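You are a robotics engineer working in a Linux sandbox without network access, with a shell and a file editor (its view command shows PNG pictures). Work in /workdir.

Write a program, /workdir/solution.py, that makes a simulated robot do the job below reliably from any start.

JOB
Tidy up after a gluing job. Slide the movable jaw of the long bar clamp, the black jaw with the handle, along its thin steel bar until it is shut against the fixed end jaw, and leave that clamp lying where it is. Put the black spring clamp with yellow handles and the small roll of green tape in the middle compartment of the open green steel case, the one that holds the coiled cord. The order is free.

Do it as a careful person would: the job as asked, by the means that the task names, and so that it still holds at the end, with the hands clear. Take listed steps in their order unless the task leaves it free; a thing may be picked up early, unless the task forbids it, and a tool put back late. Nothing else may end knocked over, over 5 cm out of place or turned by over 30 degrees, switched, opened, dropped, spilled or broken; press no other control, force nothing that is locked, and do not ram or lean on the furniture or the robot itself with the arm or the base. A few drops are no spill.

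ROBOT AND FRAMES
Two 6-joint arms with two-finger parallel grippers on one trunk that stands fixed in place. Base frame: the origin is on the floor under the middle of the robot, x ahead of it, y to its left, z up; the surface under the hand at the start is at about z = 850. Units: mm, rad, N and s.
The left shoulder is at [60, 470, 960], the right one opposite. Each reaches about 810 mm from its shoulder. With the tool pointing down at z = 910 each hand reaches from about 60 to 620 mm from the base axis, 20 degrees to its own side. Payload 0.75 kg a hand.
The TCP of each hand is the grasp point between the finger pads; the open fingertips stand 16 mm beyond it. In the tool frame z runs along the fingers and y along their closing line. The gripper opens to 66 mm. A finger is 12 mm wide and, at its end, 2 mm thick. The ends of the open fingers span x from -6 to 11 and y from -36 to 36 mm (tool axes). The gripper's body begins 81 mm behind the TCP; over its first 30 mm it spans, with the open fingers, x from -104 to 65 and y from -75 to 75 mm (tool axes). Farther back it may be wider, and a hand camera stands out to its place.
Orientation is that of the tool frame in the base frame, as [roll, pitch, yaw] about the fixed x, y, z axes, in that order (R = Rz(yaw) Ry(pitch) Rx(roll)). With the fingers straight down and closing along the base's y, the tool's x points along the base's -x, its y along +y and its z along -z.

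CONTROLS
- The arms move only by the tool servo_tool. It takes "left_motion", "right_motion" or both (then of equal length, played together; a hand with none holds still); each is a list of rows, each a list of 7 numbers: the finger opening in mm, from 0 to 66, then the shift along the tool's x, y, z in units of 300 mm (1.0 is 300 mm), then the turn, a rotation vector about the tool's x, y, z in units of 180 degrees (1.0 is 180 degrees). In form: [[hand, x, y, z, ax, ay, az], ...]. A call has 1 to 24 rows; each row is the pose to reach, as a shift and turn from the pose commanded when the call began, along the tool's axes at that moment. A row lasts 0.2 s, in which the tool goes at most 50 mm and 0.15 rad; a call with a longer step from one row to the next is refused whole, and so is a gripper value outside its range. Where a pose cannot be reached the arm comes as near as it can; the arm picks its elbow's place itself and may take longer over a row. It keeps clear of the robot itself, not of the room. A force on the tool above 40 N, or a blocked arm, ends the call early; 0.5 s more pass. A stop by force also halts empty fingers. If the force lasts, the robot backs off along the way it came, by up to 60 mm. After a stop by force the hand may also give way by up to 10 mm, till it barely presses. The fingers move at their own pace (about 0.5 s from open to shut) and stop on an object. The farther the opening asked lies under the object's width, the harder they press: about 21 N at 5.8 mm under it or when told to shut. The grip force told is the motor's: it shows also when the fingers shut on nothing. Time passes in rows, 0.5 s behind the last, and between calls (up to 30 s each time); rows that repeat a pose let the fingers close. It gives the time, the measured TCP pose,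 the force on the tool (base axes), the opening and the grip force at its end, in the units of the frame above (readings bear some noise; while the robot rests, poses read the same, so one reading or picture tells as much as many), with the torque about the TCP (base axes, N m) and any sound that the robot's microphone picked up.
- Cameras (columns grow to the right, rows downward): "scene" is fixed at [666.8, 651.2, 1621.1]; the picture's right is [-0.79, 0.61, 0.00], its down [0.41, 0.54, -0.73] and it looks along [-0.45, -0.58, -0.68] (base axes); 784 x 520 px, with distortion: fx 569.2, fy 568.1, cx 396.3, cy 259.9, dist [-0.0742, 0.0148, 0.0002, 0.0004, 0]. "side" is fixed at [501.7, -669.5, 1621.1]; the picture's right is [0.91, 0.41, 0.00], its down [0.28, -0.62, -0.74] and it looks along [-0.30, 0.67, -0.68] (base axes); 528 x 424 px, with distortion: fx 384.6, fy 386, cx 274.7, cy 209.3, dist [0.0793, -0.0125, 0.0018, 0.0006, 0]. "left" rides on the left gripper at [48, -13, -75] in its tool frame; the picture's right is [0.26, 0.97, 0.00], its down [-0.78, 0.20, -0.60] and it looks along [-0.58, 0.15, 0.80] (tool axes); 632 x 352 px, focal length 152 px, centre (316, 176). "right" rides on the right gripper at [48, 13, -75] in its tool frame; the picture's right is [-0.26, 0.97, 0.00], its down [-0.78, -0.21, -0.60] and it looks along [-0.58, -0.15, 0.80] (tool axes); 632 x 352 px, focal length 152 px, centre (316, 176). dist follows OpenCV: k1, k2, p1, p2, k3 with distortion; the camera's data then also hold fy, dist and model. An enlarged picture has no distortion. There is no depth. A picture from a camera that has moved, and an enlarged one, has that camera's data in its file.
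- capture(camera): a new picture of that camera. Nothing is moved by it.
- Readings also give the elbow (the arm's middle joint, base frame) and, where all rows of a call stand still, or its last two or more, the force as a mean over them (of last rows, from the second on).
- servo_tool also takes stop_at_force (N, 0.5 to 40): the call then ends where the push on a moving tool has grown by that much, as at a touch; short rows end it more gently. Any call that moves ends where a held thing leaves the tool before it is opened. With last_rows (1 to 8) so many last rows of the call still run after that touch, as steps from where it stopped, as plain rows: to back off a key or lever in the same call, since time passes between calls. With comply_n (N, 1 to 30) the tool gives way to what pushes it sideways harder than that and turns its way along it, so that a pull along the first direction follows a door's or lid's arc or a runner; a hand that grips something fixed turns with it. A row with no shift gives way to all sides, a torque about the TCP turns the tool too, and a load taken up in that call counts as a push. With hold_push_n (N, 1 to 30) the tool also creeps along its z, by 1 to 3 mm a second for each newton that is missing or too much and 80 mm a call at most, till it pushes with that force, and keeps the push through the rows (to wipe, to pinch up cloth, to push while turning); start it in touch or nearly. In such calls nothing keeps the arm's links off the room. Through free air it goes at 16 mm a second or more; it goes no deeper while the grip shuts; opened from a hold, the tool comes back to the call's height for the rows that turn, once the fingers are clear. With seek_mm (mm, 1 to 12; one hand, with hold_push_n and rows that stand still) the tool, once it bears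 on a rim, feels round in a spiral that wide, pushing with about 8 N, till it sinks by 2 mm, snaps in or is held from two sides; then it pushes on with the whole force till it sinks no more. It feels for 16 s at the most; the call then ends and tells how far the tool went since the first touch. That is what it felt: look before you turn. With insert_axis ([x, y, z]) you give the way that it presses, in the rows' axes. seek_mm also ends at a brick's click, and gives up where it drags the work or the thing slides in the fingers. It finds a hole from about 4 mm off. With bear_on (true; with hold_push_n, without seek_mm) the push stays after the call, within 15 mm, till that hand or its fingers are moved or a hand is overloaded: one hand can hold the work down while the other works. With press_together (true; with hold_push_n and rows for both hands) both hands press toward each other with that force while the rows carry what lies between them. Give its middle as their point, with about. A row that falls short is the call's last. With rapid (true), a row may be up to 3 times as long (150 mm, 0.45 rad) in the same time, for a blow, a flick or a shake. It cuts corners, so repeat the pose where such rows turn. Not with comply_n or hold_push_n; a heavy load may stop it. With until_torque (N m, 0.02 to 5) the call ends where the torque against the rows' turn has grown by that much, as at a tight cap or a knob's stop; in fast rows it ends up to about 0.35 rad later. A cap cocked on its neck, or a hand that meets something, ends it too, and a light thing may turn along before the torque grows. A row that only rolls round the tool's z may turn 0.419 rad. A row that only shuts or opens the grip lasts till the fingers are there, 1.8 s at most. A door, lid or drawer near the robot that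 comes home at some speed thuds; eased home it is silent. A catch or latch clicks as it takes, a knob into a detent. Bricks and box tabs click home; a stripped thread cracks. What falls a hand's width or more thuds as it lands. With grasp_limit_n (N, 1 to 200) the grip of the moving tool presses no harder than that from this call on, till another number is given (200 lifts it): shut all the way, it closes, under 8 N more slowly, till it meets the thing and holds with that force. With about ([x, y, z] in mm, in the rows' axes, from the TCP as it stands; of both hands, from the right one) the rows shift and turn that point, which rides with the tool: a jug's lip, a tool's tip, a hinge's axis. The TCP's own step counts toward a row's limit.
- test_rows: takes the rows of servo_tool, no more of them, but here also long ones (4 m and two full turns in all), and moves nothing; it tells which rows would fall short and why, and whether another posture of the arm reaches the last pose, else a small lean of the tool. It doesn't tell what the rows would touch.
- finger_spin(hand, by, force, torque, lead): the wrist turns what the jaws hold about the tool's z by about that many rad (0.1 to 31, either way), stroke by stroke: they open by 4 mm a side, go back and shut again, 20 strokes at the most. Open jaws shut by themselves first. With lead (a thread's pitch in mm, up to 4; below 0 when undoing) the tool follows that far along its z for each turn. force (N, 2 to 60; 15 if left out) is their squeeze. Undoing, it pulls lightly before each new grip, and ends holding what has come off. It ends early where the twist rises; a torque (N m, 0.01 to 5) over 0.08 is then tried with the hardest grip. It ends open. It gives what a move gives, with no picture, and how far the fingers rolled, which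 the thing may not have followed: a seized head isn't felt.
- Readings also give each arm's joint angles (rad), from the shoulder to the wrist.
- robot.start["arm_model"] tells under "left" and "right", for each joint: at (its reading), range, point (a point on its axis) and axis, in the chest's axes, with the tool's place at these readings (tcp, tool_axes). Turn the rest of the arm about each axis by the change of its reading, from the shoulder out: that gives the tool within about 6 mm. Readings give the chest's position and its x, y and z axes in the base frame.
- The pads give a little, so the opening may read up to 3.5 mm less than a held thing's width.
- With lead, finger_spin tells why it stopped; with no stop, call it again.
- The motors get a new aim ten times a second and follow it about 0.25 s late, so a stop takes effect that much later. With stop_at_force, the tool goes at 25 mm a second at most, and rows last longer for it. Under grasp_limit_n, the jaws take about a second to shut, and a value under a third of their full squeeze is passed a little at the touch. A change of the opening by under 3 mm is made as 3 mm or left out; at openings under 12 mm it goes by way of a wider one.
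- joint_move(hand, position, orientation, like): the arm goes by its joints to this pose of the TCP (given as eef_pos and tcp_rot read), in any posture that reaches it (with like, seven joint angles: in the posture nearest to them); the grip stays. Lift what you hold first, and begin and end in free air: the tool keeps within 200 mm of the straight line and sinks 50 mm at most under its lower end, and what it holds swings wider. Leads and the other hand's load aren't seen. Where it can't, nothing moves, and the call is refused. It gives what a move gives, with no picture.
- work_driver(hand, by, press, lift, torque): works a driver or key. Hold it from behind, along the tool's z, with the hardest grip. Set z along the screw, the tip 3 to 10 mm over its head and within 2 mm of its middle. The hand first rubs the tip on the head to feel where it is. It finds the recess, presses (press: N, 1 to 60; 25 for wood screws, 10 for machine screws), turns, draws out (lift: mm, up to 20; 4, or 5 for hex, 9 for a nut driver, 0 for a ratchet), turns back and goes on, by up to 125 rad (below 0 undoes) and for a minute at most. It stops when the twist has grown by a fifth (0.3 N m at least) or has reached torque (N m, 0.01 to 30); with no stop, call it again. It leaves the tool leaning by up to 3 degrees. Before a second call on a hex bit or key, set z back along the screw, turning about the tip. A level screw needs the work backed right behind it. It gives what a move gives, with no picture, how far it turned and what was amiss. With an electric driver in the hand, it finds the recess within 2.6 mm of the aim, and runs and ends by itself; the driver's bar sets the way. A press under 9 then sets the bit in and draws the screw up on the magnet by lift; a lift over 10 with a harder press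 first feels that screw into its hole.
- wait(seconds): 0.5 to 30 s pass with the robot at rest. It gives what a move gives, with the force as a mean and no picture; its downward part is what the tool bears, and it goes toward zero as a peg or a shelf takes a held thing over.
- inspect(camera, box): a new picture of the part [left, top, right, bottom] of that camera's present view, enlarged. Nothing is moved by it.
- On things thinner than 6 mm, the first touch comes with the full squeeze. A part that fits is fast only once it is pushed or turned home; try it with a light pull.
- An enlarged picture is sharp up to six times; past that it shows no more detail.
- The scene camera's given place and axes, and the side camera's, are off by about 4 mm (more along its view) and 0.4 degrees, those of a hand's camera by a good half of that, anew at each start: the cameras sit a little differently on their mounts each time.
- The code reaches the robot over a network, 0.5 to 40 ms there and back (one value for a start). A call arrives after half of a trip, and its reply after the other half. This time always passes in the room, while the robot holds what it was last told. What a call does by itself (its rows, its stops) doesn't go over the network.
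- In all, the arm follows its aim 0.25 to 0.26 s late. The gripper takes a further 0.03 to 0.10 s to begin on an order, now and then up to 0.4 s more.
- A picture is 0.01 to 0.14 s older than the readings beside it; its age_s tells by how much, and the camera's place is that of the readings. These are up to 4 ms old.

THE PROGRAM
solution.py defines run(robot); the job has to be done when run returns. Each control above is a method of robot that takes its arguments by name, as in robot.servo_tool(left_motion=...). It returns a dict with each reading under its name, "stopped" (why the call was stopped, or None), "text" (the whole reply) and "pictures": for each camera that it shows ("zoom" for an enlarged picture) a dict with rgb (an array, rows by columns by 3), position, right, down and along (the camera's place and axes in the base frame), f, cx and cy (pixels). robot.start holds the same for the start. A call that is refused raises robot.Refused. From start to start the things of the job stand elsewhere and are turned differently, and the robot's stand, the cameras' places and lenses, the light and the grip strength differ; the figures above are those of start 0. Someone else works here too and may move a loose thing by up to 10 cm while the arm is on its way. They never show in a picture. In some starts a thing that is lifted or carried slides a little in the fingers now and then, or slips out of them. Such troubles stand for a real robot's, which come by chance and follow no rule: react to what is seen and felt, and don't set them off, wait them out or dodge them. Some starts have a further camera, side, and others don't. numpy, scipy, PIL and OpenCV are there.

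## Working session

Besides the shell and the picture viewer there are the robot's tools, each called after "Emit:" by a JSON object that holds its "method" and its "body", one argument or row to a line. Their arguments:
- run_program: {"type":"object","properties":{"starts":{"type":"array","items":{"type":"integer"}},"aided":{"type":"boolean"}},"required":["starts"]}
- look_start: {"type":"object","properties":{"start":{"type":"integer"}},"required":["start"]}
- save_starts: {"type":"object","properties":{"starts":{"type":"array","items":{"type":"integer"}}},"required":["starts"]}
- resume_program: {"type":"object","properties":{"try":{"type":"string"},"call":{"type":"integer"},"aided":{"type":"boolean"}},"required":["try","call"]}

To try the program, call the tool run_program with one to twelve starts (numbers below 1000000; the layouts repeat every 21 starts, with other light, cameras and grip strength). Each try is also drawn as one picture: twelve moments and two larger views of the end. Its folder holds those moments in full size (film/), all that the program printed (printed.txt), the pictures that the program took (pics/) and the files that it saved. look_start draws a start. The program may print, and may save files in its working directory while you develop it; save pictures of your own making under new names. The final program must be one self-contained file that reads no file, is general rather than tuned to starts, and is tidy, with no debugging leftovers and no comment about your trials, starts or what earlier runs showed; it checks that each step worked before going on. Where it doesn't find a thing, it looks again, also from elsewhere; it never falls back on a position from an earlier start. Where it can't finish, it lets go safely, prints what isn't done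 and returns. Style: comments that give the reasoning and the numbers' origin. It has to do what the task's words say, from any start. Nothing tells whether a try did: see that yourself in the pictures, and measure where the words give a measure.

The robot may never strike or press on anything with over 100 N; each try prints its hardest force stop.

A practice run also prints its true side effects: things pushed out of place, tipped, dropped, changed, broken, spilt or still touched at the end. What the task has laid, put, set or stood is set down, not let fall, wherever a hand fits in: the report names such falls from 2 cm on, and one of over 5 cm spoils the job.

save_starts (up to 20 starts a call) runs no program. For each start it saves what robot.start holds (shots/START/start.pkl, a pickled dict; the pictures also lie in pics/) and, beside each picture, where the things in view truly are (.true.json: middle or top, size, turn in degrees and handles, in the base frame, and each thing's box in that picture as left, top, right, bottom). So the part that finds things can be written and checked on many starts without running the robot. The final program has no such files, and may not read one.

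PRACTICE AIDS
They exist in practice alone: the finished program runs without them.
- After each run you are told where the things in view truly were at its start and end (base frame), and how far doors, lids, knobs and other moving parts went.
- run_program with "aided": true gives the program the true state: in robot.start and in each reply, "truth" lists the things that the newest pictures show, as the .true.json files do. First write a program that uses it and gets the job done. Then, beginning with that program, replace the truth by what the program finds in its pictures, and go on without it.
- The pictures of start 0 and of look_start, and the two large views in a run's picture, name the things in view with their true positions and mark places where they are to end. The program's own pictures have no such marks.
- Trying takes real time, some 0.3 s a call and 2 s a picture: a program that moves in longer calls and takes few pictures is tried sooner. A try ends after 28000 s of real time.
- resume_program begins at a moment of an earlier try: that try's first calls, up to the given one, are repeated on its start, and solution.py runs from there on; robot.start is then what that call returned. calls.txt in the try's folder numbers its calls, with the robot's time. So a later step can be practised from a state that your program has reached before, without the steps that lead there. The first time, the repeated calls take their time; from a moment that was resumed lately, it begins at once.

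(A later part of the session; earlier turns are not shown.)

Emit:
{"method": "run_program", "body": {
  "starts": [217,238,259,280,227,248,269,240,261,234,237,230]
}}

```text
start 217: the program ran to its end; ended at 302 s after 283 calls; force stops 0; side effects: none; picture: runs/015_start217/film.png
truly, at the start (base frame, mm): bar clamp jaw middle [330.0, -300.0, 864.0], slid to 100.0 (shut -35.0, open 300.0); spring clamp middle [538.0, 40.0, 862.0], turned 56.0 degrees; steel case middle bay top [367.0, 355.0, 854.0], turned -90.0 degrees; insulating tape middle [315.0, -21.0, 859.0], turned -1.0 degrees; steel drill case latch middle [254.0, 200.0, 902.0], turned to 172.0 degrees (shut 0.0, open 172.0); square battery middle [351.0, 216.0, 883.0], turned 90.0 degrees; old cordless drill middle [456.0, 255.0, 883.0], turned 90.0 degrees; bar clamp middle [308.0, -284.0, 864.0], turned 0.0 degrees; old cordless drill trigger middle [463.0, 254.0, 883.0], slid to -0.0 (shut 0.0, open 8.0); steel case handle middle [229.0, 347.0, 897.0], turned to 28.2 degrees (shut 0.0, open 85.0); sanding block middle [580.0, -150.0, 865.0], turned -10.0 degrees; box charger plug middle [446.0, 305.0, 871.0], turned -174.0 degrees; box charger cord middle [365.0, 375.0, 871.0]; steel drill case middle [406.0, 350.0, 896.0], turned -90.0 degrees; old cordless drill chuck middle [508.0, 362.0, 882.0], turned to 0.4 degrees (shut 0.0, open 360.0)
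truly, at the end (base frame, mm): bar clamp jaw middle [331.0, -436.0, 864.0], slid to -35.0 (shut -35.0, open 300.0); spring clamp middle [347.0, 334.0, 882.0], turned 3.0 degrees; steel case middle bay top [367.0, 355.0, 854.0], turned -90.0 degrees; insulating tape middle [374.0, 395.0, 871.0], turned -179.0 degrees; steel drill case latch middle [254.0, 200.0, 902.0], turned to 172.0 degrees (shut 0.0, open 172.0); steel case handle middle [229.0, 347.0, 897.0], turned to 28.8 degrees (shut 0.0, open 85.0); square battery middle [351.0, 216.0, 883.0], turned 90.0 degrees; box charger cord middle [366.0, 372.0, 870.0]; bar clamp middle [307.0, -286.0, 860.0], turned 1.0 degrees; box charger plug middle [445.0, 293.0, 871.0], turned -114.0 degrees; steel drill case middle [406.0, 350.0, 896.0], turned -90.0 degrees; old cordless drill trigger middle [463.0, 254.0, 883.0], slid to -0.0 (shut 0.0, open 8.0); old cordless drill middle [456.0, 255.0, 883.0], turned 90.0 degrees; box charger middle [388.0, 492.0, 903.0], turned -90.0 degrees; old cordless drill chuck middle [508.0, 362.0, 882.0], turned to 0.4 degrees (shut 0.0, open 360.0)
truly, parts that move: bar clamp jaw slides from -35 (shut) to 300 (open) mm: 100 at the start, -35 to 100 on the way, -35 at the end; steel drill case latch turns from 0 (shut) to 172 (open) degrees: 172 at the start, 172 to 172 on the way, 172 at the end; old cordless drill trigger slides from 0 (shut) to 8 (open) mm: -0 at the start, -0 to -0 on the way, -0 at the end; steel case handle turns from 0 (shut) to 85 (open) degrees: 28.2 at the start, 28.2 to 28.8 on the way, 28.8 at the end; old cordless drill chuck turns from 0 (shut) to 360 (open) degrees: 0.4 at the start, 0.4 to 0.4 on the way, 0.4 at the end; steel drill case latch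 turns from 0 (shut) to 172 (open) degrees: 172 at the start, 172 to 172 on the way, 172 at the end; steel drill case latch turns from 0 (shut) to 172 (open) degrees: 172 at the start, 172 to 172 on the way, 172 at the end; steel drill case lid turns from 0 (shut) to 121 (open) degrees: 121 at the start, 121 to 121 on the way, 121 at the end
Setback: the left hand was stopped, as the held thing left the tool.
Setback: the spring clamp met something on its way down.
Setback: the spring clamp met something on its way down.
Setback: the left hand was stopped, as the held thing left the tool.

start 238: the program ran to its end; ended at 171 s after 149 calls; force stops 0; side effects: none; picture: runs/015_start238/film.png
truly, at the start (base frame, mm): bar clamp jaw middle [330.0, -300.0, 864.0], slid to 100.0 (shut -35.0, open 300.0); spring clamp middle [538.0, 40.0, 862.0], turned 56.0 degrees; steel case middle bay top [367.0, 355.0, 854.0], turned -90.0 degrees; insulating tape middle [315.0, -21.0, 859.0], turned -1.0 degrees; steel drill case latch middle [254.0, 200.0, 902.0], turned to 172.0 degrees (shut 0.0, open 172.0); square battery catch middle [332.0, 177.0, 883.0], turned to -0.0 degrees (shut 0.0, open 7.0); square battery middle [351.0, 216.0, 883.0], turned 90.0 degrees; old cordless drill middle [456.0, 255.0, 883.0], turned 90.0 degrees; steel case handle middle [229.0, 347.0, 897.0], turned to 28.2 degrees (shut 0.0, open 85.0); old cordless drill trigger middle [463.0, 254.0, 883.0], slid to -0.0 (shut 0.0, open 8.0); bar clamp middle [308.0, -284.0, 864.0], turned 0.0 degrees; box charger plug middle [446.0, 305.0, 871.0], turned -174.0 degrees; sanding block middle [580.0, -150.0, 865.0], turned -10.0 degrees; box charger cord middle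 [365.0, 375.0, 871.0]; steel drill case middle [406.0, 350.0, 896.0], turned -90.0 degrees; old cordless drill chuck middle [508.0, 362.0, 882.0], turned to 0.4 degrees (shut 0.0, open 360.0)
truly, at the end (base frame, mm): bar clamp jaw middle [328.0, -437.0, 864.0], slid to -35.0 (shut -35.0, open 300.0); spring clamp middle [352.0, 339.0, 884.0], turned 6.0 degrees; steel case middle bay top [367.0, 355.0, 854.0], turned -90.0 degrees; insulating tape middle [378.0, 393.0, 871.0], turned 140.0 degrees; steel drill case latch middle [254.0, 200.0, 902.0], turned to 172.0 degrees (shut 0.0, open 172.0); steel case handle middle [229.0, 347.0, 897.0], turned to 28.5 degrees (shut 0.0, open 85.0); square battery middle [351.0, 216.0, 883.0], turned 90.0 degrees; bar clamp middle [306.0, -286.0, 860.0], turned 0.0 degrees; box charger cord middle [366.0, 376.0, 870.0]; steel drill case middle [406.0, 350.0, 896.0], turned -90.0 degrees; box charger plug middle [446.0, 305.0, 871.0], turned -99.0 degrees; old cordless drill trigger middle [463.0, 254.0, 883.0], slid to -0.0 (shut 0.0, open 8.0); old cordless drill middle [456.0, 255.0, 883.0], turned 90.0 degrees; box charger middle [388.0, 492.0, 903.0], turned -90.0 degrees
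truly, parts that move: bar clamp jaw slides from -35 (shut) to 300 (open) mm: 100 at the start, -35 to 100 on the way, -35 at the end; steel drill case latch turns from 0 (shut) to 172 (open) degrees: 172 at the start, 172 to 172 on the way, 172 at the end; square battery catch turns from 0 (shut) to 7 (open) degrees: -0 at the start, -0 to -0 on the way, -0 at the end; steel case handle turns from 0 (shut) to 85 (open) degrees: 28.2 at the start, 28.2 to 28.5 on the way, 28.5 at the end; old cordless drill trigger slides from 0 (shut) to 8 (open) mm: -0 at the start, -0 to -0 on the way, -0 at the end; old cordless drill chuck turns from 0 (shut) to 360 (open) degrees: 0.4 at the start, 0.4 to 0.4 on the way, 0.4 at the end; steel drill case latch turns from 0 (shut) to 172 (open) degrees: 172 at the start, 172 to 172 on the way, 172 at the end; steel drill case latch turns from 0 (shut) to 172 (open) degrees: 172 at the start, 172 to 172 on the way, 172 at the end

start 259: the program ran to its end; ended at 186 s after 168 calls; force stops 0; side effects: none; picture: runs/015_start259/film.png
truly, at the start (base frame, mm): bar clamp jaw middle [330.0, -299.0, 864.0], slid to 100.0 (shut -35.0, open 300.0); spring clamp middle [538.0, 40.0, 862.0], turned 56.0 degrees; steel case middle bay top [367.0, 355.0, 854.0], turned -90.0 degrees; insulating tape middle [315.0, -21.0, 859.0], turned -1.0 degrees; steel drill case latch middle [254.0, 200.0, 902.0], turned to 172.0 degrees (shut 0.0, open 172.0); square battery catch middle [332.0, 177.0, 883.0], turned to -0.0 degrees (shut 0.0, open 7.0); square battery middle [351.0, 216.0, 883.0], turned 90.0 degrees; bar clamp middle [308.0, -284.0, 864.0], turned 0.0 degrees; old cordless drill middle [456.0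, 255.0, 883.0], turned 90.0 degrees; old cordless drill trigger middle [463.0, 254.0, 883.0], slid to -0.0 (shut 0.0, open 8.0); steel case handle middle [229.0, 347.0, 897.0], turned to 28.2 degrees (shut 0.0, open 85.0); box charger plug middle [445.0, 305.0, 871.0], turned -174.0 degrees; sanding block middle [580.0, -150.0, 865.0], turned -10.0 degrees; box charger cord middle [365.0, 375.0, 871.0]; old cordless drill direction switch middle [540.0, 280.0, 882.0], slid to 0.0 (shut 0.0, open 12.0); steel drill case middle [406.0, 350.0, 896.0], turned -90.0 degrees
truly, at the end (base frame, mm): bar clamp jaw middle [330.0, -440.0, 864.0], slid to -35.0 (shut -35.0, open 300.0); spring clamp middle [352.0, 347.0, 879.0], turned 6.0 degrees; steel case middle bay top [367.0, 355.0, 854.0], turned -90.0 degrees; insulating tape middle [376.0, 401.0, 870.0], turned 176.0 degrees; steel drill case latch middle [254.0, 200.0, 902.0], turned to 172.0 degrees (shut 0.0, open 172.0); steel case handle middle [229.0, 347.0, 897.0], turned to 28.4 degrees (shut 0.0, open 85.0); square battery middle [351.0, 216.0, 883.0], turned 90.0 degrees; box charger cord middle [366.0, 376.0, 870.0]; bar clamp middle [307.0, -290.0, 860.0], turned 0.0 degrees; steel drill case middle [406.0, 350.0, 896.0], turned -90.0 degrees; box charger plug middle [446.0, 305.0, 871.0], turned 125.0 degrees; old cordless drill trigger middle [463.0, 254.0, 883.0], slid to -0.0 (shut 0.0, open 8.0); old cordless drill middle [456.0, 255.0, 883.0], turned 90.0 degrees; box charger middle [387.0, 492.0, 903.0], turned -90.0 degrees
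truly, parts that move: bar clamp jaw slides from -35 (shut) to 300 (open) mm: 100 at the start, -35 to 100.1 on the way, -35 at the end; steel drill case latch turns from 0 (shut) to 172 (open) degrees: 172 at the start, 172 to 172 on the way, 172 at the end; square battery catch turns from 0 (shut) to 7 (open) degrees: -0 at the start, -0 to -0 on the way, -0 at the end; old cordless drill trigger slides from 0 (shut) to 8 (open) mm: -0 at the start, -0 to -0 on the way, -0 at the end; steel case handle turns from 0 (shut) to 85 (open) degrees: 28.2 at the start, 28.2 to 28.4 on the way, 28.4 at the end; old cordless drill direction switch slides from 0 (shut) to 12 (open) mm: 0 at the start, 0 to 0 on the way, 0 at the end; steel drill case latch turns from 0 (shut) to 172 (open) degrees: 172 at the start, 172 to 172 on the way, 172 at the end; steel drill case latch turns from 0 (shut) to 172 (open) degrees: 172 at the start, 172 to 172 on the way, 172 at the end

start 280: the program ran to its end; ended at 173 s after 147 calls; force stops 0; side effects: none; picture: runs/015_start280/film.png
truly, at the start (base frame, mm): bar clamp jaw middle [330.0, -299.0, 864.0], slid to 100.0 (shut -35.0, open 300.0); spring clamp middle [538.0, 40.0, 862.0], turned 56.0 degrees; steel case middle bay top [367.0, 355.0, 854.0], turned -90.0 degrees; insulating tape middle [315.0, -21.0, 859.0], turned -1.0 degrees; steel drill case latch middle [254.0, 200.0, 902.0], turned to 172.0 degrees (shut 0.0, open 172.0); square battery catch middle [332.0, 177.0, 883.0], turned to -0.0 degrees (shut 0.0, open 7.0); square battery middle [351.0, 216.0, 883.0], turned 90.0 degrees; bar clamp middle [308.0, -284.0, 864.0], turned 0.0 degrees; old cordless drill middle [456.0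, 255.0, 883.0], turned 90.0 degrees; steel case handle middle [229.0, 347.0, 897.0], turned to 28.2 degrees (shut 0.0, open 85.0); old cordless drill trigger middle [463.0, 254.0, 883.0], slid to -0.0 (shut 0.0, open 8.0); box charger plug middle [445.0, 305.0, 871.0], turned -174.0 degrees; sanding block middle [580.0, -150.0, 865.0], turned -10.0 degrees; box charger cord middle [365.0, 375.0, 871.0]; steel drill case middle [406.0, 350.0, 896.0], turned -90.0 degrees; old cordless drill chuck middle [508.0, 362.0, 882.0], turned to 0.4 degrees (shut 0.0, open 360.0)
truly, at the end (base frame, mm): bar clamp jaw middle [330.0, -438.0, 864.0], slid to -35.0 (shut -35.0, open 300.0); spring clamp middle [352.0, 344.0, 878.0], turned 8.0 degrees; steel case middle bay top [367.0, 355.0, 854.0], turned -90.0 degrees; insulating tape middle [374.0, 402.0, 871.0], turned 124.0 degrees; steel drill case latch middle [254.0, 200.0, 902.0], turned to 172.0 degrees (shut 0.0, open 172.0); steel case handle middle [229.0, 347.0, 897.0], turned to 28.2 degrees (shut 0.0, open 85.0); square battery middle [351.0, 216.0, 883.0], turned 90.0 degrees; bar clamp middle [307.0, -287.0, 860.0], turned 0.0 degrees; box charger cord middle [365.0, 376.0, 870.0]; steel drill case middle [406.0, 350.0, 896.0], turned -90.0 degrees; box charger plug middle [446.0, 305.0, 871.0], turned 96.0 degrees; old cordless drill trigger middle [463.0, 254.0, 883.0], slid to -0.0 (shut 0.0, open 8.0); old cordless drill middle [456.0, 255.0, 883.0], turned 90.0 degrees; box charger middle [387.0, 492.0, 903.0], turned -90.0 degrees
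truly, parts that move: bar clamp jaw slides from -35 (shut) to 300 (open) mm: 100 at the start, -35 to 100.1 on the way, -35 at the end; steel drill case latch turns from 0 (shut) to 172 (open) degrees: 172 at the start, 172 to 172 on the way, 172 at the end; square battery catch turns from 0 (shut) to 7 (open) degrees: -0 at the start, -0 to -0 on the way, -0 at the end; steel case handle turns from 0 (shut) to 85 (open) degrees: 28.2 at the start, 28.2 to 28.2 on the way, 28.2 at the end; old cordless drill trigger slides from 0 (shut) to 8 (open) mm: -0 at the start, -0 to -0 on the way, -0 at the end; old cordless drill chuck turns from 0 (shut) to 360 (open) degrees: 0.4 at the start, 0.4 to 0.4 on the way, 0.4 at the end; steel drill case latch turns from 0 (shut) to 172 (open) degrees: 172 at the start, 172 to 172 on the way, 172 at the end; steel drill case latch turns from 0 (shut) to 172 (open) degrees: 172 at the start, 172 to 172 on the way, 172 at the end

start 227: the program ran to its end; ended at 178 s after 156 calls; force stops 0; side effects: none; picture: runs/015_start227/film.png
truly, at the start (base frame, mm): bar clamp jaw middle [330.0, -250.0, 864.0], slid to 100.0 (shut -35.0, open 300.0); spring clamp middle [545.0, 113.0, 862.0], turned 172.0 degrees; steel case middle bay top [367.0, 405.0, 854.0], turned -90.0 degrees; insulating tape middle [415.0, 86.0, 859.0], turned 82.0 degrees; steel drill case latch middle [254.0, 250.0, 902.0], turned to 172.0 degrees (shut 0.0, open 172.0); square battery middle [351.0, 266.0, 883.0], turned 90.0 degrees; bar clamp middle [308.0, -234.0, 864.0], turned 0.0 degrees; old cordless drill middle [456.0, 305.0, 883.0], turned 90.0 degrees; old cordless drill trigger middle [463.0, 304.0, 883.0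], slid to -0.0 (shut 0.0, open 8.0); steel case handle middle [229.0, 397.0, 897.0], turned to 28.2 degrees (shut 0.0, open 85.0); box charger plug middle [446.0, 355.0, 871.0], turned -174.0 degrees; sanding block middle [580.0, -100.0, 865.0], turned -10.0 degrees; box charger cord middle [365.0, 425.0, 871.0]; steel drill case middle [406.0, 400.0, 896.0], turned -90.0 degrees
truly, at the end (base frame, mm): bar clamp jaw middle [333.0, -389.0, 864.0], slid to -35.0 (shut -35.0, open 300.0); spring clamp middle [352.0, 399.0, 887.0], turned 4.0 degrees; steel case middle bay top [367.0, 405.0, 854.0], turned -90.0 degrees; insulating tape middle [374.0, 456.0, 869.0], turned -138.0 degrees; steel drill case latch middle [254.0, 250.0, 902.0], turned to 172.0 degrees (shut 0.0, open 172.0); steel case handle middle [229.0, 397.0, 897.0], turned to 28.3 degrees (shut 0.0, open 85.0); square battery middle [351.0, 266.0, 883.0], turned 90.0 degrees; bar clamp middle [309.0, -239.0, 860.0], turned 1.0 degrees; box charger cord middle [366.0, 419.0, 868.0]; box charger plug middle [446.0, 355.0, 871.0], turned 177.0 degrees; old cordless drill trigger middle [463.0, 304.0, 883.0], slid to -0.0 (shut 0.0, open 8.0); old cordless drill middle [456.0, 305.0, 883.0], turned 90.0 degrees; steel drill case middle [406.0, 400.0, 896.0], turned -90.0 degrees
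truly, parts that move: bar clamp jaw slides from -35 (shut) to 300 (open) mm: 100 at the start, -35 to 100.1 on the way, -35 at the end; steel drill case latch turns from 0 (shut) to 172 (open) degrees: 172 at the start, 172 to 172 on the way, 172 at the end; old cordless drill trigger slides from 0 (shut) to 8 (open) mm: -0 at the start, -0 to -0 on the way, -0 at the end; steel case handle turns from 0 (shut) to 85 (open) degrees: 28.2 at the start, 28.2 to 28.3 on the way, 28.3 at the end; steel drill case latch turns from 0 (shut) to 172 (open) degrees: 172 at the start, 172 to 172 on the way, 172 at the end; steel drill case latch turns from 0 (shut) to 172 (open) degrees: 172 at the start, 172 to 172 on the way, 172 at the end; square battery catch turns from 0 (shut) to 7 (open) degrees: -0 at the start, -0 to -0 on the way, -0 at the end; old cordless drill chuck turns from 0 (shut) to 360 (open) degrees: 0.4 at the start, 0.4 to 0.4 on the way, 0.4 at the end

start 248: the program ran to its end; ended at 184 s after 160 calls; force stops 0; side effects: none; picture: runs/015_start248/film.png
truly, at the start (base frame, mm): bar clamp jaw middle [330.0, -249.0, 864.0], slid to 100.0 (shut -35.0, open 300.0); spring clamp middle [545.0, 114.0, 862.0], turned 172.0 degrees; steel case middle bay top [367.0, 405.0, 854.0], turned -90.0 degrees; insulating tape middle [415.0, 86.0, 859.0], turned 82.0 degrees; steel drill case latch middle [254.0, 250.0, 902.0], turned to 172.0 degrees (shut 0.0, open 172.0); square battery catch middle [332.0, 227.0, 883.0], turned to -0.0 degrees (shut 0.0, open 7.0); square battery middle [351.0, 266.0, 883.0], turned 90.0 degrees; old cordless drill middle [456.0, 305.0, 883.0], turned 90.0 degrees; old cordless drill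 trigger middle [463.0, 304.0, 883.0], slid to -0.0 (shut 0.0, open 8.0); steel case handle middle [229.0, 397.0, 897.0], turned to 28.2 degrees (shut 0.0, open 85.0); box charger plug middle [445.0, 355.0, 871.0], turned -174.0 degrees; bar clamp middle [308.0, -234.0, 864.0], turned 0.0 degrees; box charger cord middle [365.0, 425.0, 871.0]; steel drill case middle [406.0, 400.0, 896.0], turned -90.0 degrees; old cordless drill chuck middle [508.0, 412.0, 882.0], turned to 0.4 degrees (shut 0.0, open 360.0); steel drill case lid middle [634.0, 400.0, 1060.0], turned to 121.0 degrees (shut 0.0, open 121.0)
truly, at the end (base frame, mm): bar clamp jaw middle [332.0, -389.0, 864.0], slid to -35.0 (shut -35.0, open 300.0); spring clamp middle [355.0, 398.0, 884.0], turned 5.0 degrees; steel case middle bay top [367.0, 405.0, 854.0], turned -90.0 degrees; insulating tape middle [375.0, 454.0, 870.0], turned -149.0 degrees; steel drill case latch middle [254.0, 250.0, 902.0], turned to 172.0 degrees (shut 0.0, open 172.0); steel case handle middle [229.0, 397.0, 897.0], turned to 28.4 degrees (shut 0.0, open 85.0); square battery middle [351.0, 266.0, 883.0], turned 90.0 degrees; bar clamp middle [307.0, -239.0, 860.0], turned 1.0 degrees; box charger cord middle [364.0, 423.0, 868.0]; box charger plug middle [447.0, 354.0, 871.0], turned -178.0 degrees; old cordless drill trigger middle [463.0, 304.0, 883.0], slid to -0.0 (shut 0.0, open 8.0); steel drill case middle [406.0, 400.0, 896.0], turned -90.0 degrees; old cordless drill middle [456.0, 305.0, 883.0], turned 90.0 degrees; box charger middle [387.0, 542.0, 903.0], turned -90.0 degrees
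truly, parts that move: bar clamp jaw slides from -35 (shut) to 300 (open) mm: 100 at the start, -35 to 100 on the way, -35 at the end; steel drill case latch turns from 0 (shut) to 172 (open) degrees: 172 at the start, 172 to 172 on the way, 172 at the end; square battery catch turns from 0 (shut) to 7 (open) degrees: -0 at the start, -0 to -0 on the way, -0 at the end; old cordless drill trigger slides from 0 (shut) to 8 (open) mm: -0 at the start, -0 to -0 on the way, -0 at the end; steel case handle turns from 0 (shut) to 85 (open) degrees: 28.2 at the start, 28.2 to 28.4 on the way, 28.4 at the end; old cordless drill chuck turns from 0 (shut) to 360 (open) degrees: 0.4 at the start, 0.4 to 0.4 on the way, 0.4 at the end; steel drill case lid turns from 0 (shut) to 121 (open) degrees: 121 at the start, 121 to 121 on the way, 121 at the end; steel drill case latch turns from 0 (shut) to 172 (open) degrees: 172 at the start, 172 to 172 on the way, 172 at the end
Setback: the tape lies elsewhere now.

start 269: the program ran to its end; ended at 188 s after 166 calls; force stops 0; side effects: none; picture: runs/015_start269/film.png
truly, at the start (base frame, mm): bar clamp jaw middle [330.0, -249.0, 864.0], slid to 100.0 (shut -35.0, open 300.0); spring clamp middle [545.0, 114.0, 862.0], turned 172.0 degrees; steel case middle bay top [367.0, 405.0, 854.0], turned -90.0 degrees; insulating tape middle [415.0, 86.0, 859.0], turned 82.0 degrees; steel drill case latch middle [254.0, 250.0, 902.0], turned to 172.0 degrees (shut 0.0, open 172.0); square battery catch middle [332.0, 227.0, 883.0], turned to -0.0 degrees (shut 0.0, open 7.0); square battery middle [351.0, 266.0, 883.0], turned 90.0 degrees; old cordless drill middle [456.0, 305.0, 883.0], turned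 90.0 degrees; old cordless drill trigger middle [463.0, 304.0, 883.0], slid to -0.0 (shut 0.0, open 8.0); steel case handle middle [229.0, 397.0, 897.0], turned to 28.2 degrees (shut 0.0, open 85.0); box charger plug middle [445.0, 355.0, 871.0], turned -174.0 degrees; bar clamp middle [308.0, -234.0, 864.0], turned 0.0 degrees; box charger cord middle [365.0, 425.0, 871.0]; steel drill case middle [406.0, 400.0, 896.0], turned -90.0 degrees; old cordless drill chuck middle [508.0, 412.0, 882.0], turned to 0.4 degrees (shut 0.0, open 360.0); steel drill case lid middle [634.0, 400.0, 1060.0], turned to 121.0 degrees (shut 0.0, open 121.0)
truly, at the end (base frame, mm): bar clamp jaw middle [334.0, -387.0, 864.0], slid to -35.0 (shut -35.0, open 300.0); spring clamp middle [350.0, 388.0, 889.0], turned 8.0 degrees; steel case middle bay top [367.0, 405.0, 854.0], turned -90.0 degrees; insulating tape middle [380.0, 426.0, 875.0], turned 121.0 degrees; steel drill case latch middle [254.0, 250.0, 902.0], turned to 172.0 degrees (shut 0.0, open 172.0); steel case handle middle [229.0, 397.0, 897.0], turned to 28.4 degrees (shut 0.0, open 85.0); square battery middle [351.0, 266.0, 883.0], turned 90.0 degrees; bar clamp middle [308.0, -237.0, 860.0], turned 1.0 degrees; box charger cord middle [367.0, 426.0, 871.0]; old cordless drill trigger middle [463.0, 304.0, 883.0], slid to -0.0 (shut 0.0, open 8.0); box charger plug middle [448.0, 354.0, 871.0], turned 15.0 degrees; old cordless drill middle [456.0, 305.0, 883.0], turned 90.0 degrees; steel drill case middle [406.0, 400.0, 896.0], turned -90.0 degrees
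truly, parts that move: bar clamp jaw slides from -35 (shut) to 300 (open) mm: 100 at the start, -35 to 100 on the way, -35 at the end; steel drill case latch turns from 0 (shut) to 172 (open) degrees: 172 at the start, 172 to 172 on the way, 172 at the end; square battery catch turns from 0 (shut) to 7 (open) degrees: -0 at the start, -0 to -0 on the way, -0 at the end; old cordless drill trigger slides from 0 (shut) to 8 (open) mm: -0 at the start, -0 to -0 on the way, -0 at the end; steel case handle turns from 0 (shut) to 85 (open) degrees: 28.2 at the start, 28.2 to 28.4 on the way, 28.4 at the end; old cordless drill chuck turns from 0 (shut) to 360 (open) degrees: 0.4 at the start, 0.4 to 0.4 on the way, 0.4 at the end; steel drill case lid turns from 0 (shut) to 121 (open) degrees: 121 at the start, 121 to 121 on the way, 121 at the end; steel drill case latch turns from 0 (shut) to 172 (open) degrees: 172 at the start, 172 to 172 on the way, 172 at the end
Setback: the tape isn't where it was.

start 240: the program ran to its end; ended at 177 s after 158 calls; force stops 0; side effects: none; picture: runs/015_start240/film.png
truly, at the start (base frame, mm): bar clamp jaw middle [380.0, -300.0, 864.0], slid to 100.0 (shut -35.0, open 300.0); spring clamp middle [554.0, -7.0, 862.0], turned -19.0 degrees; steel case middle bay top [417.0, 355.0, 854.0], turned -90.0 degrees; insulating tape middle [391.0, -37.0, 859.0], turned 67.0 degrees; steel drill case latch middle [304.0, 200.0, 902.0], turned to 172.0 degrees (shut 0.0, open 172.0); square battery middle [401.0, 216.0, 883.0], turned 90.0 degrees; steel case handle middle [279.0, 347.0, 897.0], turned to 28.2 degrees (shut 0.0, open 85.0); old cordless drill middle [506.0, 255.0, 883.0], turned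 90.0 degrees; old cordless drill trigger middle [513.0, 254.0, 883.0], slid to -0.0 (shut 0.0, open 8.0); bar clamp middle [358.0, -284.0, 864.0], turned 0.0 degrees; box charger plug middle [496.0, 305.0, 871.0], turned -174.0 degrees; box charger cord middle [415.0, 375.0, 871.0]
truly, at the end (base frame, mm): bar clamp jaw middle [378.0, -438.0, 864.0], slid to -35.0 (shut -35.0, open 300.0); spring clamp middle [403.0, 350.0, 885.0], turned 3.0 degrees; steel case middle bay top [417.0, 355.0, 854.0], turned -90.0 degrees; insulating tape middle [425.0, 405.0, 871.0], turned 166.0 degrees; steel drill case latch middle [304.0, 200.0, 902.0], turned to 172.0 degrees (shut 0.0, open 172.0); steel case handle middle [279.0, 347.0, 897.0], turned to 28.4 degrees (shut 0.0, open 85.0); square battery middle [401.0, 216.0, 883.0], turned 90.0 degrees; steel drill case latch middle [304.0, 500.0, 902.0], turned to 172.0 degrees (shut 0.0, open 172.0); bar clamp middle [354.0, -288.0, 860.0], turned 1.0 degrees; box charger cord middle [415.0, 375.0, 868.0]; steel drill case middle [456.0, 350.0, 896.0], turned -90.0 degrees; box charger plug middle [496.0, 304.0, 871.0], turned 151.0 degrees; old cordless drill trigger middle [513.0, 254.0, 883.0], slid to -0.0 (shut 0.0, open 8.0); box charger middle [438.0, 492.0, 903.0], turned -90.0 degrees
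truly, parts that move: bar clamp jaw slides from -35 (shut) to 300 (open) mm: 100 at the start, -35 to 100 on the way, -35 at the end; steel drill case latch turns from 0 (shut) to 172 (open) degrees: 172 at the start, 172 to 172 on the way, 172 at the end; steel case handle turns from 0 (shut) to 85 (open) degrees: 28.2 at the start, 28.2 to 28.4 on the way, 28.4 at the end; old cordless drill trigger slides from 0 (shut) to 8 (open) mm: -0 at the start, -0 to -0 on the way, -0 at the end; steel drill case latch turns from 0 (shut) to 172 (open) degrees: 172 at the start, 172 to 172 on the way, 172 at the end; steel drill case latch turns from 0 (shut) to 172 (open) degrees: 172 at the start, 172 to 172 on the way, 172 at the end; old cordless drill chuck turns from 0 (shut) to 360 (open) degrees: 0.4 at the start, 0.4 to 0.4 on the way, 0.4 at the end; steel drill case lid turns from 0 (shut) to 121 (open) degrees: 121 at the start, 121 to 121 on the way, 121 at the end

start 261: the program ran to its end; ended at 174 s after 155 calls; force stops 0; side effects: none; picture: runs/015_start261/film.png
truly, at the start (base frame, mm): bar clamp jaw middle [380.0, -299.0, 864.0], slid to 100.0 (shut -35.0, open 300.0); spring clamp middle [554.0, -7.0, 862.0], turned -19.0 degrees; steel case middle bay top [417.0, 355.0, 854.0], turned -90.0 degrees; insulating tape middle [391.0, -37.0, 859.0], turned 67.0 degrees; steel drill case latch middle [304.0, 200.0, 902.0], turned to 172.0 degrees (shut 0.0, open 172.0); square battery middle [401.0, 216.0, 883.0], turned 90.0 degrees; bar clamp middle [358.0, -284.0, 864.0], turned 0.0 degrees; steel case handle middle [279.0, 347.0, 897.0], turned to 28.2 degrees (shut 0.0, open 85.0); old cordless drill middle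 [506.0, 255.0, 883.0], turned 90.0 degrees; old cordless drill trigger middle [513.0, 254.0, 883.0], slid to -0.0 (shut 0.0, open 8.0); box charger plug middle [495.0, 305.0, 871.0], turned -174.0 degrees; box charger cord middle [415.0, 375.0, 871.0]; sanding block middle [630.0, -150.0, 865.0], turned -10.0 degrees
truly, at the end (base frame, mm): bar clamp jaw middle [380.0, -437.0, 864.0], slid to -35.0 (shut -35.0, open 300.0); spring clamp middle [402.0, 351.0, 886.0], turned 3.0 degrees; steel case middle bay top [417.0, 355.0, 854.0], turned -90.0 degrees; insulating tape middle [426.0, 405.0, 870.0], turned -133.0 degrees; steel case handle middle [279.0, 347.0, 897.0], turned to 28.4 degrees (shut 0.0, open 85.0); square battery middle [401.0, 216.0, 883.0], turned 90.0 degrees; bar clamp middle [356.0, -287.0, 860.0], turned 1.0 degrees; steel drill case latch middle [304.0, 500.0, 902.0], turned to 172.0 degrees (shut 0.0, open 172.0); box charger cord middle [416.0, 373.0, 868.0]; steel drill case middle [456.0, 350.0, 896.0], turned -90.0 degrees; box charger plug middle [496.0, 305.0, 871.0], turned 171.0 degrees; old cordless drill trigger middle [513.0, 254.0, 883.0], slid to -0.0 (shut 0.0, open 8.0); old cordless drill middle [506.0, 255.0, 883.0], turned 90.0 degrees
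truly, parts that move: bar clamp jaw slides from -35 (shut) to 300 (open) mm: 100 at the start, -35 to 100.1 on the way, -35 at the end; steel drill case latch turns from 0 (shut) to 172 (open) degrees: 172 at the start, 172 to 172 on the way, 172 at the end; steel case handle turns from 0 (shut) to 85 (open) degrees: 28.2 at the start, 28.2 to 28.4 on the way, 28.4 at the end; old cordless drill trigger slides from 0 (shut) to 8 (open) mm: -0 at the start, -0 to -0 on the way, -0 at the end; steel drill case latch turns from 0 (shut) to 172 (open) degrees: 172 at the start, 172 to 172 on the way, 172 at the end; steel drill case latch turns from 0 (shut) to 172 (open) degrees: 172 at the start, 172 to 172 on the way, 172 at the end; old cordless drill chuck turns from 0 (shut) to 360 (open) degrees: 0.4 at the start, 0.4 to 0.4 on the way, 0.4 at the end; steel drill case lid turns from 0 (shut) to 121 (open) degrees: 121 at the start, 121 to 121 on the way, 121 at the end

start 234: the program ran to its end; ended at 178 s after 160 calls; force stops 0; side effects: none; picture: runs/015_start234/film.png
truly, at the start (base frame, mm): bar clamp jaw middle [330.0, -300.0, 864.0], slid to 100.0 (shut -35.0, open 300.0); spring clamp middle [452.0, 66.0, 862.0], turned 151.0 degrees; steel case middle bay top [367.0, 355.0, 854.0], turned -90.0 degrees; insulating tape middle [303.0, 91.0, 859.0], turned 103.0 degrees; steel drill case latch middle [254.0, 200.0, 902.0], turned to 172.0 degrees (shut 0.0, open 172.0); square battery catch middle [332.0, 177.0, 883.0], turned to -0.0 degrees (shut 0.0, open 7.0); square battery middle [351.0, 216.0, 883.0], turned 90.0 degrees; old cordless drill middle [456.0, 255.0, 883.0], turned 90.0 degrees; bar clamp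 middle [308.0, -284.0, 864.0], turned 0.0 degrees; old cordless drill trigger middle [463.0, 254.0, 883.0], slid to -0.0 (shut 0.0, open 8.0); steel case handle middle [229.0, 347.0, 897.0], turned to 28.2 degrees (shut 0.0, open 85.0); box charger plug middle [446.0, 305.0, 871.0], turned -174.0 degrees; sanding block middle [580.0, -150.0, 865.0], turned -10.0 degrees; box charger cord middle [365.0, 375.0, 871.0]; steel drill case middle [406.0, 350.0, 896.0], turned -90.0 degrees; old cordless drill chuck middle [508.0, 362.0, 882.0], turned to 0.4 degrees (shut 0.0, open 360.0)
truly, at the end (base frame, mm): bar clamp jaw middle [334.0, -437.0, 864.0], slid to -35.0 (shut -35.0, open 300.0); spring clamp middle [352.0, 346.0, 878.0], turned 7.0 degrees; steel case middle bay top [367.0, 355.0, 854.0], turned -90.0 degrees; insulating tape middle [377.0, 401.0, 870.0], turned -128.0 degrees; steel drill case latch middle [254.0, 200.0, 902.0], turned to 172.0 degrees (shut 0.0, open 172.0); steel case handle middle [229.0, 347.0, 897.0], turned to 28.3 degrees (shut 0.0, open 85.0); square battery middle [351.0, 216.0, 883.0], turned 90.0 degrees; steel drill case latch middle [254.0, 500.0, 902.0], turned to 172.0 degrees (shut 0.0, open 172.0); box charger cord middle [365.0, 376.0, 870.0]; bar clamp middle [309.0, -287.0, 860.0], turned 1.0 degrees; steel drill case middle [406.0, 350.0, 896.0], turned -90.0 degrees; box charger plug middle [446.0, 305.0, 871.0], turned 106.0 degrees; old cordless drill trigger middle [463.0, 254.0, 883.0], slid to -0.0 (shut 0.0, open 8.0); box charger middle [388.0, 492.0, 903.0], turned -90.0 degrees; old cordless drill middle [456.0, 255.0, 883.0], turned 90.0 degrees
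truly, parts that move: bar clamp jaw slides from -35 (shut) to 300 (open) mm: 100 at the start, -35 to 100 on the way, -35 at the end; steel drill case latch turns from 0 (shut) to 172 (open) degrees: 172 at the start, 172 to 172 on the way, 172 at the end; square battery catch turns from 0 (shut) to 7 (open) degrees: -0 at the start, -0 to -0 on the way, -0 at the end; old cordless drill trigger slides from 0 (shut) to 8 (open) mm: -0 at the start, -0 to -0 on the way, -0 at the end; steel case handle turns from 0 (shut) to 85 (open) degrees: 28.2 at the start, 28.2 to 28.3 on the way, 28.3 at the end; old cordless drill chuck turns from 0 (shut) to 360 (open) degrees: 0.4 at the start, 0.4 to 0.4 on the way, 0.4 at the end; steel drill case latch turns from 0 (shut) to 172 (open) degrees: 172 at the start, 172 to 172 on the way, 172 at the end; steel drill case latch turns from 0 (shut) to 172 (open) degrees: 172 at the start, 172 to 172 on the way, 172 at the end
Setback: the tape lies elsewhere now.

start 237: the program ran to its end; ended at 172 s after 154 calls; force stops 0; side effects: none; picture: runs/015_start237/film.png
truly, at the start (base frame, mm): bar clamp jaw middle [330.0, -249.0, 864.0], slid to 100.0 (shut -35.0, open 300.0); spring clamp middle [474.0, 114.0, 862.0], turned 152.0 degrees; steel case middle bay top [367.0, 405.0, 854.0], turned -90.0 degrees; insulating tape middle [313.0, 126.0, 859.0], turned -160.0 degrees; steel drill case latch middle [254.0, 250.0, 902.0], turned to 172.0 degrees (shut 0.0, open 172.0); square battery catch middle [332.0, 227.0, 883.0], turned to -0.0 degrees (shut 0.0, open 7.0); square battery middle [351.0, 266.0, 883.0], turned 90.0 degrees; steel case handle middle [229.0, 397.0, 897.0],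 turned to 28.2 degrees (shut 0.0, open 85.0); old cordless drill middle [456.0, 305.0, 883.0], turned 90.0 degrees; old cordless drill trigger middle [463.0, 304.0, 883.0], slid to -0.0 (shut 0.0, open 8.0); bar clamp middle [308.0, -234.0, 864.0], turned 0.0 degrees; box charger plug middle [445.0, 355.0, 871.0], turned -174.0 degrees; sanding block middle [580.0, -100.0, 865.0], turned -10.0 degrees; box charger cord middle [365.0, 425.0, 871.0]; steel drill case middle [406.0, 400.0, 896.0], turned -90.0 degrees
truly, at the end (base frame, mm): bar clamp jaw middle [328.0, -388.0, 864.0], slid to -35.0 (shut -35.0, open 300.0); spring clamp middle [354.0, 398.0, 882.0], turned 5.0 degrees; steel case middle bay top [367.0, 405.0, 854.0], turned -90.0 degrees; insulating tape middle [380.0, 455.0, 869.0], turned -20.0 degrees; steel drill case latch middle [254.0, 250.0, 902.0], turned to 172.0 degrees (shut 0.0, open 172.0); steel case handle middle [229.0, 397.0, 897.0], turned to 28.4 degrees (shut 0.0, open 85.0); square battery middle [351.0, 266.0, 883.0], turned 90.0 degrees; bar clamp middle [305.0, -237.0, 860.0], turned 0.0 degrees; box charger cord middle [365.0, 425.0, 869.0]; box charger plug middle [446.0, 354.0, 871.0], turned 116.0 degrees; old cordless drill trigger middle [463.0, 304.0, 883.0], slid to -0.0 (shut 0.0, open 8.0); steel drill case middle [406.0, 400.0, 896.0], turned -90.0 degrees; old cordless drill middle [456.0, 305.0, 883.0], turned 90.0 degrees; box charger middle [387.0, 542.0, 903.0], turned -90.0 degrees
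truly, parts that move: bar clamp jaw slides from -35 (shut) to 300 (open) mm: 100 at the start, -35 to 100 on the way, -35 at the end; steel drill case latch turns from 0 (shut) to 172 (open) degrees: 172 at the start, 172 to 172 on the way, 172 at the end; square battery catch turns from 0 (shut) to 7 (open) degrees: -0 at the start, -0 to -0 on the way, -0 at the end; steel case handle turns from 0 (shut) to 85 (open) degrees: 28.2 at the start, 28.2 to 28.4 on the way, 28.4 at the end; old cordless drill trigger slides from 0 (shut) to 8 (open) mm: -0 at the start, -0 to -0 on the way, -0 at the end; steel drill case latch turns from 0 (shut) to 172 (open) degrees: 172 at the start, 172 to 172 on the way, 172 at the end; steel drill case latch turns from 0 (shut) to 172 (open) degrees: 172 at the start, 172 to 172 on the way, 172 at the end; old cordless drill chuck turns from 0 (shut) to 360 (open) degrees: 0.4 at the start, 0.4 to 0.4 on the way, 0.4 at the end

start 230: the program ran to its end; ended at 206 s after 189 calls; force stops 0; side effects: insulating tape was let fall 3 cm into its place; picture: runs/015_start230/film.png
truly, at the start (base frame, mm): bar clamp jaw middle [380.0, -249.0, 864.0], slid to 100.0 (shut -35.0, open 300.0); spring clamp middle [583.0, 149.0, 862.0], turned -1.0 degrees; insulating tape middle [378.0, 46.0, 859.0], turned -65.0 degrees; steel drill case latch middle [304.0, 250.0, 902.0], turned to 172.0 degrees (shut 0.0, open 172.0); square battery catch middle [382.0, 227.0, 883.0], turned to -0.0 degrees (shut 0.0, open 7.0); square battery middle [401.0, 266.0, 883.0], turned 90.0 degrees; steel case handle middle [279.0, 397.0, 897.0], turned to 28.2 degrees (shut 0.0, open 85.0); bar clamp middle [358.0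, -234.0, 864.0], turned 0.0 degrees; old cordless drill middle [506.0, 305.0, 883.0], turned 90.0 degrees; old cordless drill trigger middle [513.0, 304.0, 883.0], slid to -0.0 (shut 0.0, open 8.0); box charger plug middle [495.0, 355.0, 871.0], turned -174.0 degrees; box charger cord middle [415.0, 425.0, 871.0]; sanding block middle [630.0, -100.0, 865.0], turned -10.0 degrees
truly, at the end (base frame, mm): bar clamp jaw middle [377.0, -388.0, 864.0], slid to -35.0 (shut -35.0, open 300.0); spring clamp middle [585.0, 165.0, 862.0], turned 10.0 degrees; insulating tape middle [428.0, 441.0, 874.0], turned 61.0 degrees; steel drill case latch middle [304.0, 250.0, 902.0], turned to 172.0 degrees (shut 0.0, open 172.0); steel case handle middle [279.0, 397.0, 897.0], turned to 28.3 degrees (shut 0.0, open 85.0); square battery middle [401.0, 266.0, 883.0], turned 90.0 degrees; bar clamp middle [353.0, -238.0, 860.0], turned 0.0 degrees; box charger cord middle [418.0, 428.0, 871.0]; steel drill case middle [456.0, 400.0, 896.0], turned -90.0 degrees; box charger plug middle [496.0, 355.0, 871.0], turned -167.0 degrees
truly, parts that move: bar clamp jaw slides from -35 (shut) to 300 (open) mm: 100 at the start, -35 to 100.1 on the way, -35 at the end; steel drill case latch turns from 0 (shut) to 172 (open) degrees: 172 at the start, 172 to 172 on the way, 172 at the end; square battery catch turns from 0 (shut) to 7 (open) degrees: -0 at the start, -0 to -0 on the way, -0 at the end; steel case handle turns from 0 (shut) to 85 (open) degrees: 28.2 at the start, 28.2 to 28.3 on the way, 28.3 at the end; old cordless drill trigger slides from 0 (shut) to 8 (open) mm: -0 at the start, -0 to -0 on the way, -0 at the end; steel drill case latch turns from 0 (shut) to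 172 (open) degrees: 172 at the start, 172 to 172 on the way, 172 at the end; steel drill case latch turns from 0 (shut) to 172 (open) degrees: 172 at the start, 172 to 172 on the way, 172 at the end; old cordless drill direction switch slides from 0 (shut) to 12 (open) mm: 0 at the start, 0 to 0 on the way, 0 at the end
Setback: the fingers didn't get hold as they should.
Setback: the fingers didn't get hold as they should.
Setback: the fingers didn't get hold as they should.
Setback: the fingers didn't get hold as they should.
Setback: the spring clamp met something on its way down.
Setback: no hand can get at the spring clamp.
Setback: no hand can get at the spring clamp.
Not done: the spring clamp didn't get into the case.
```

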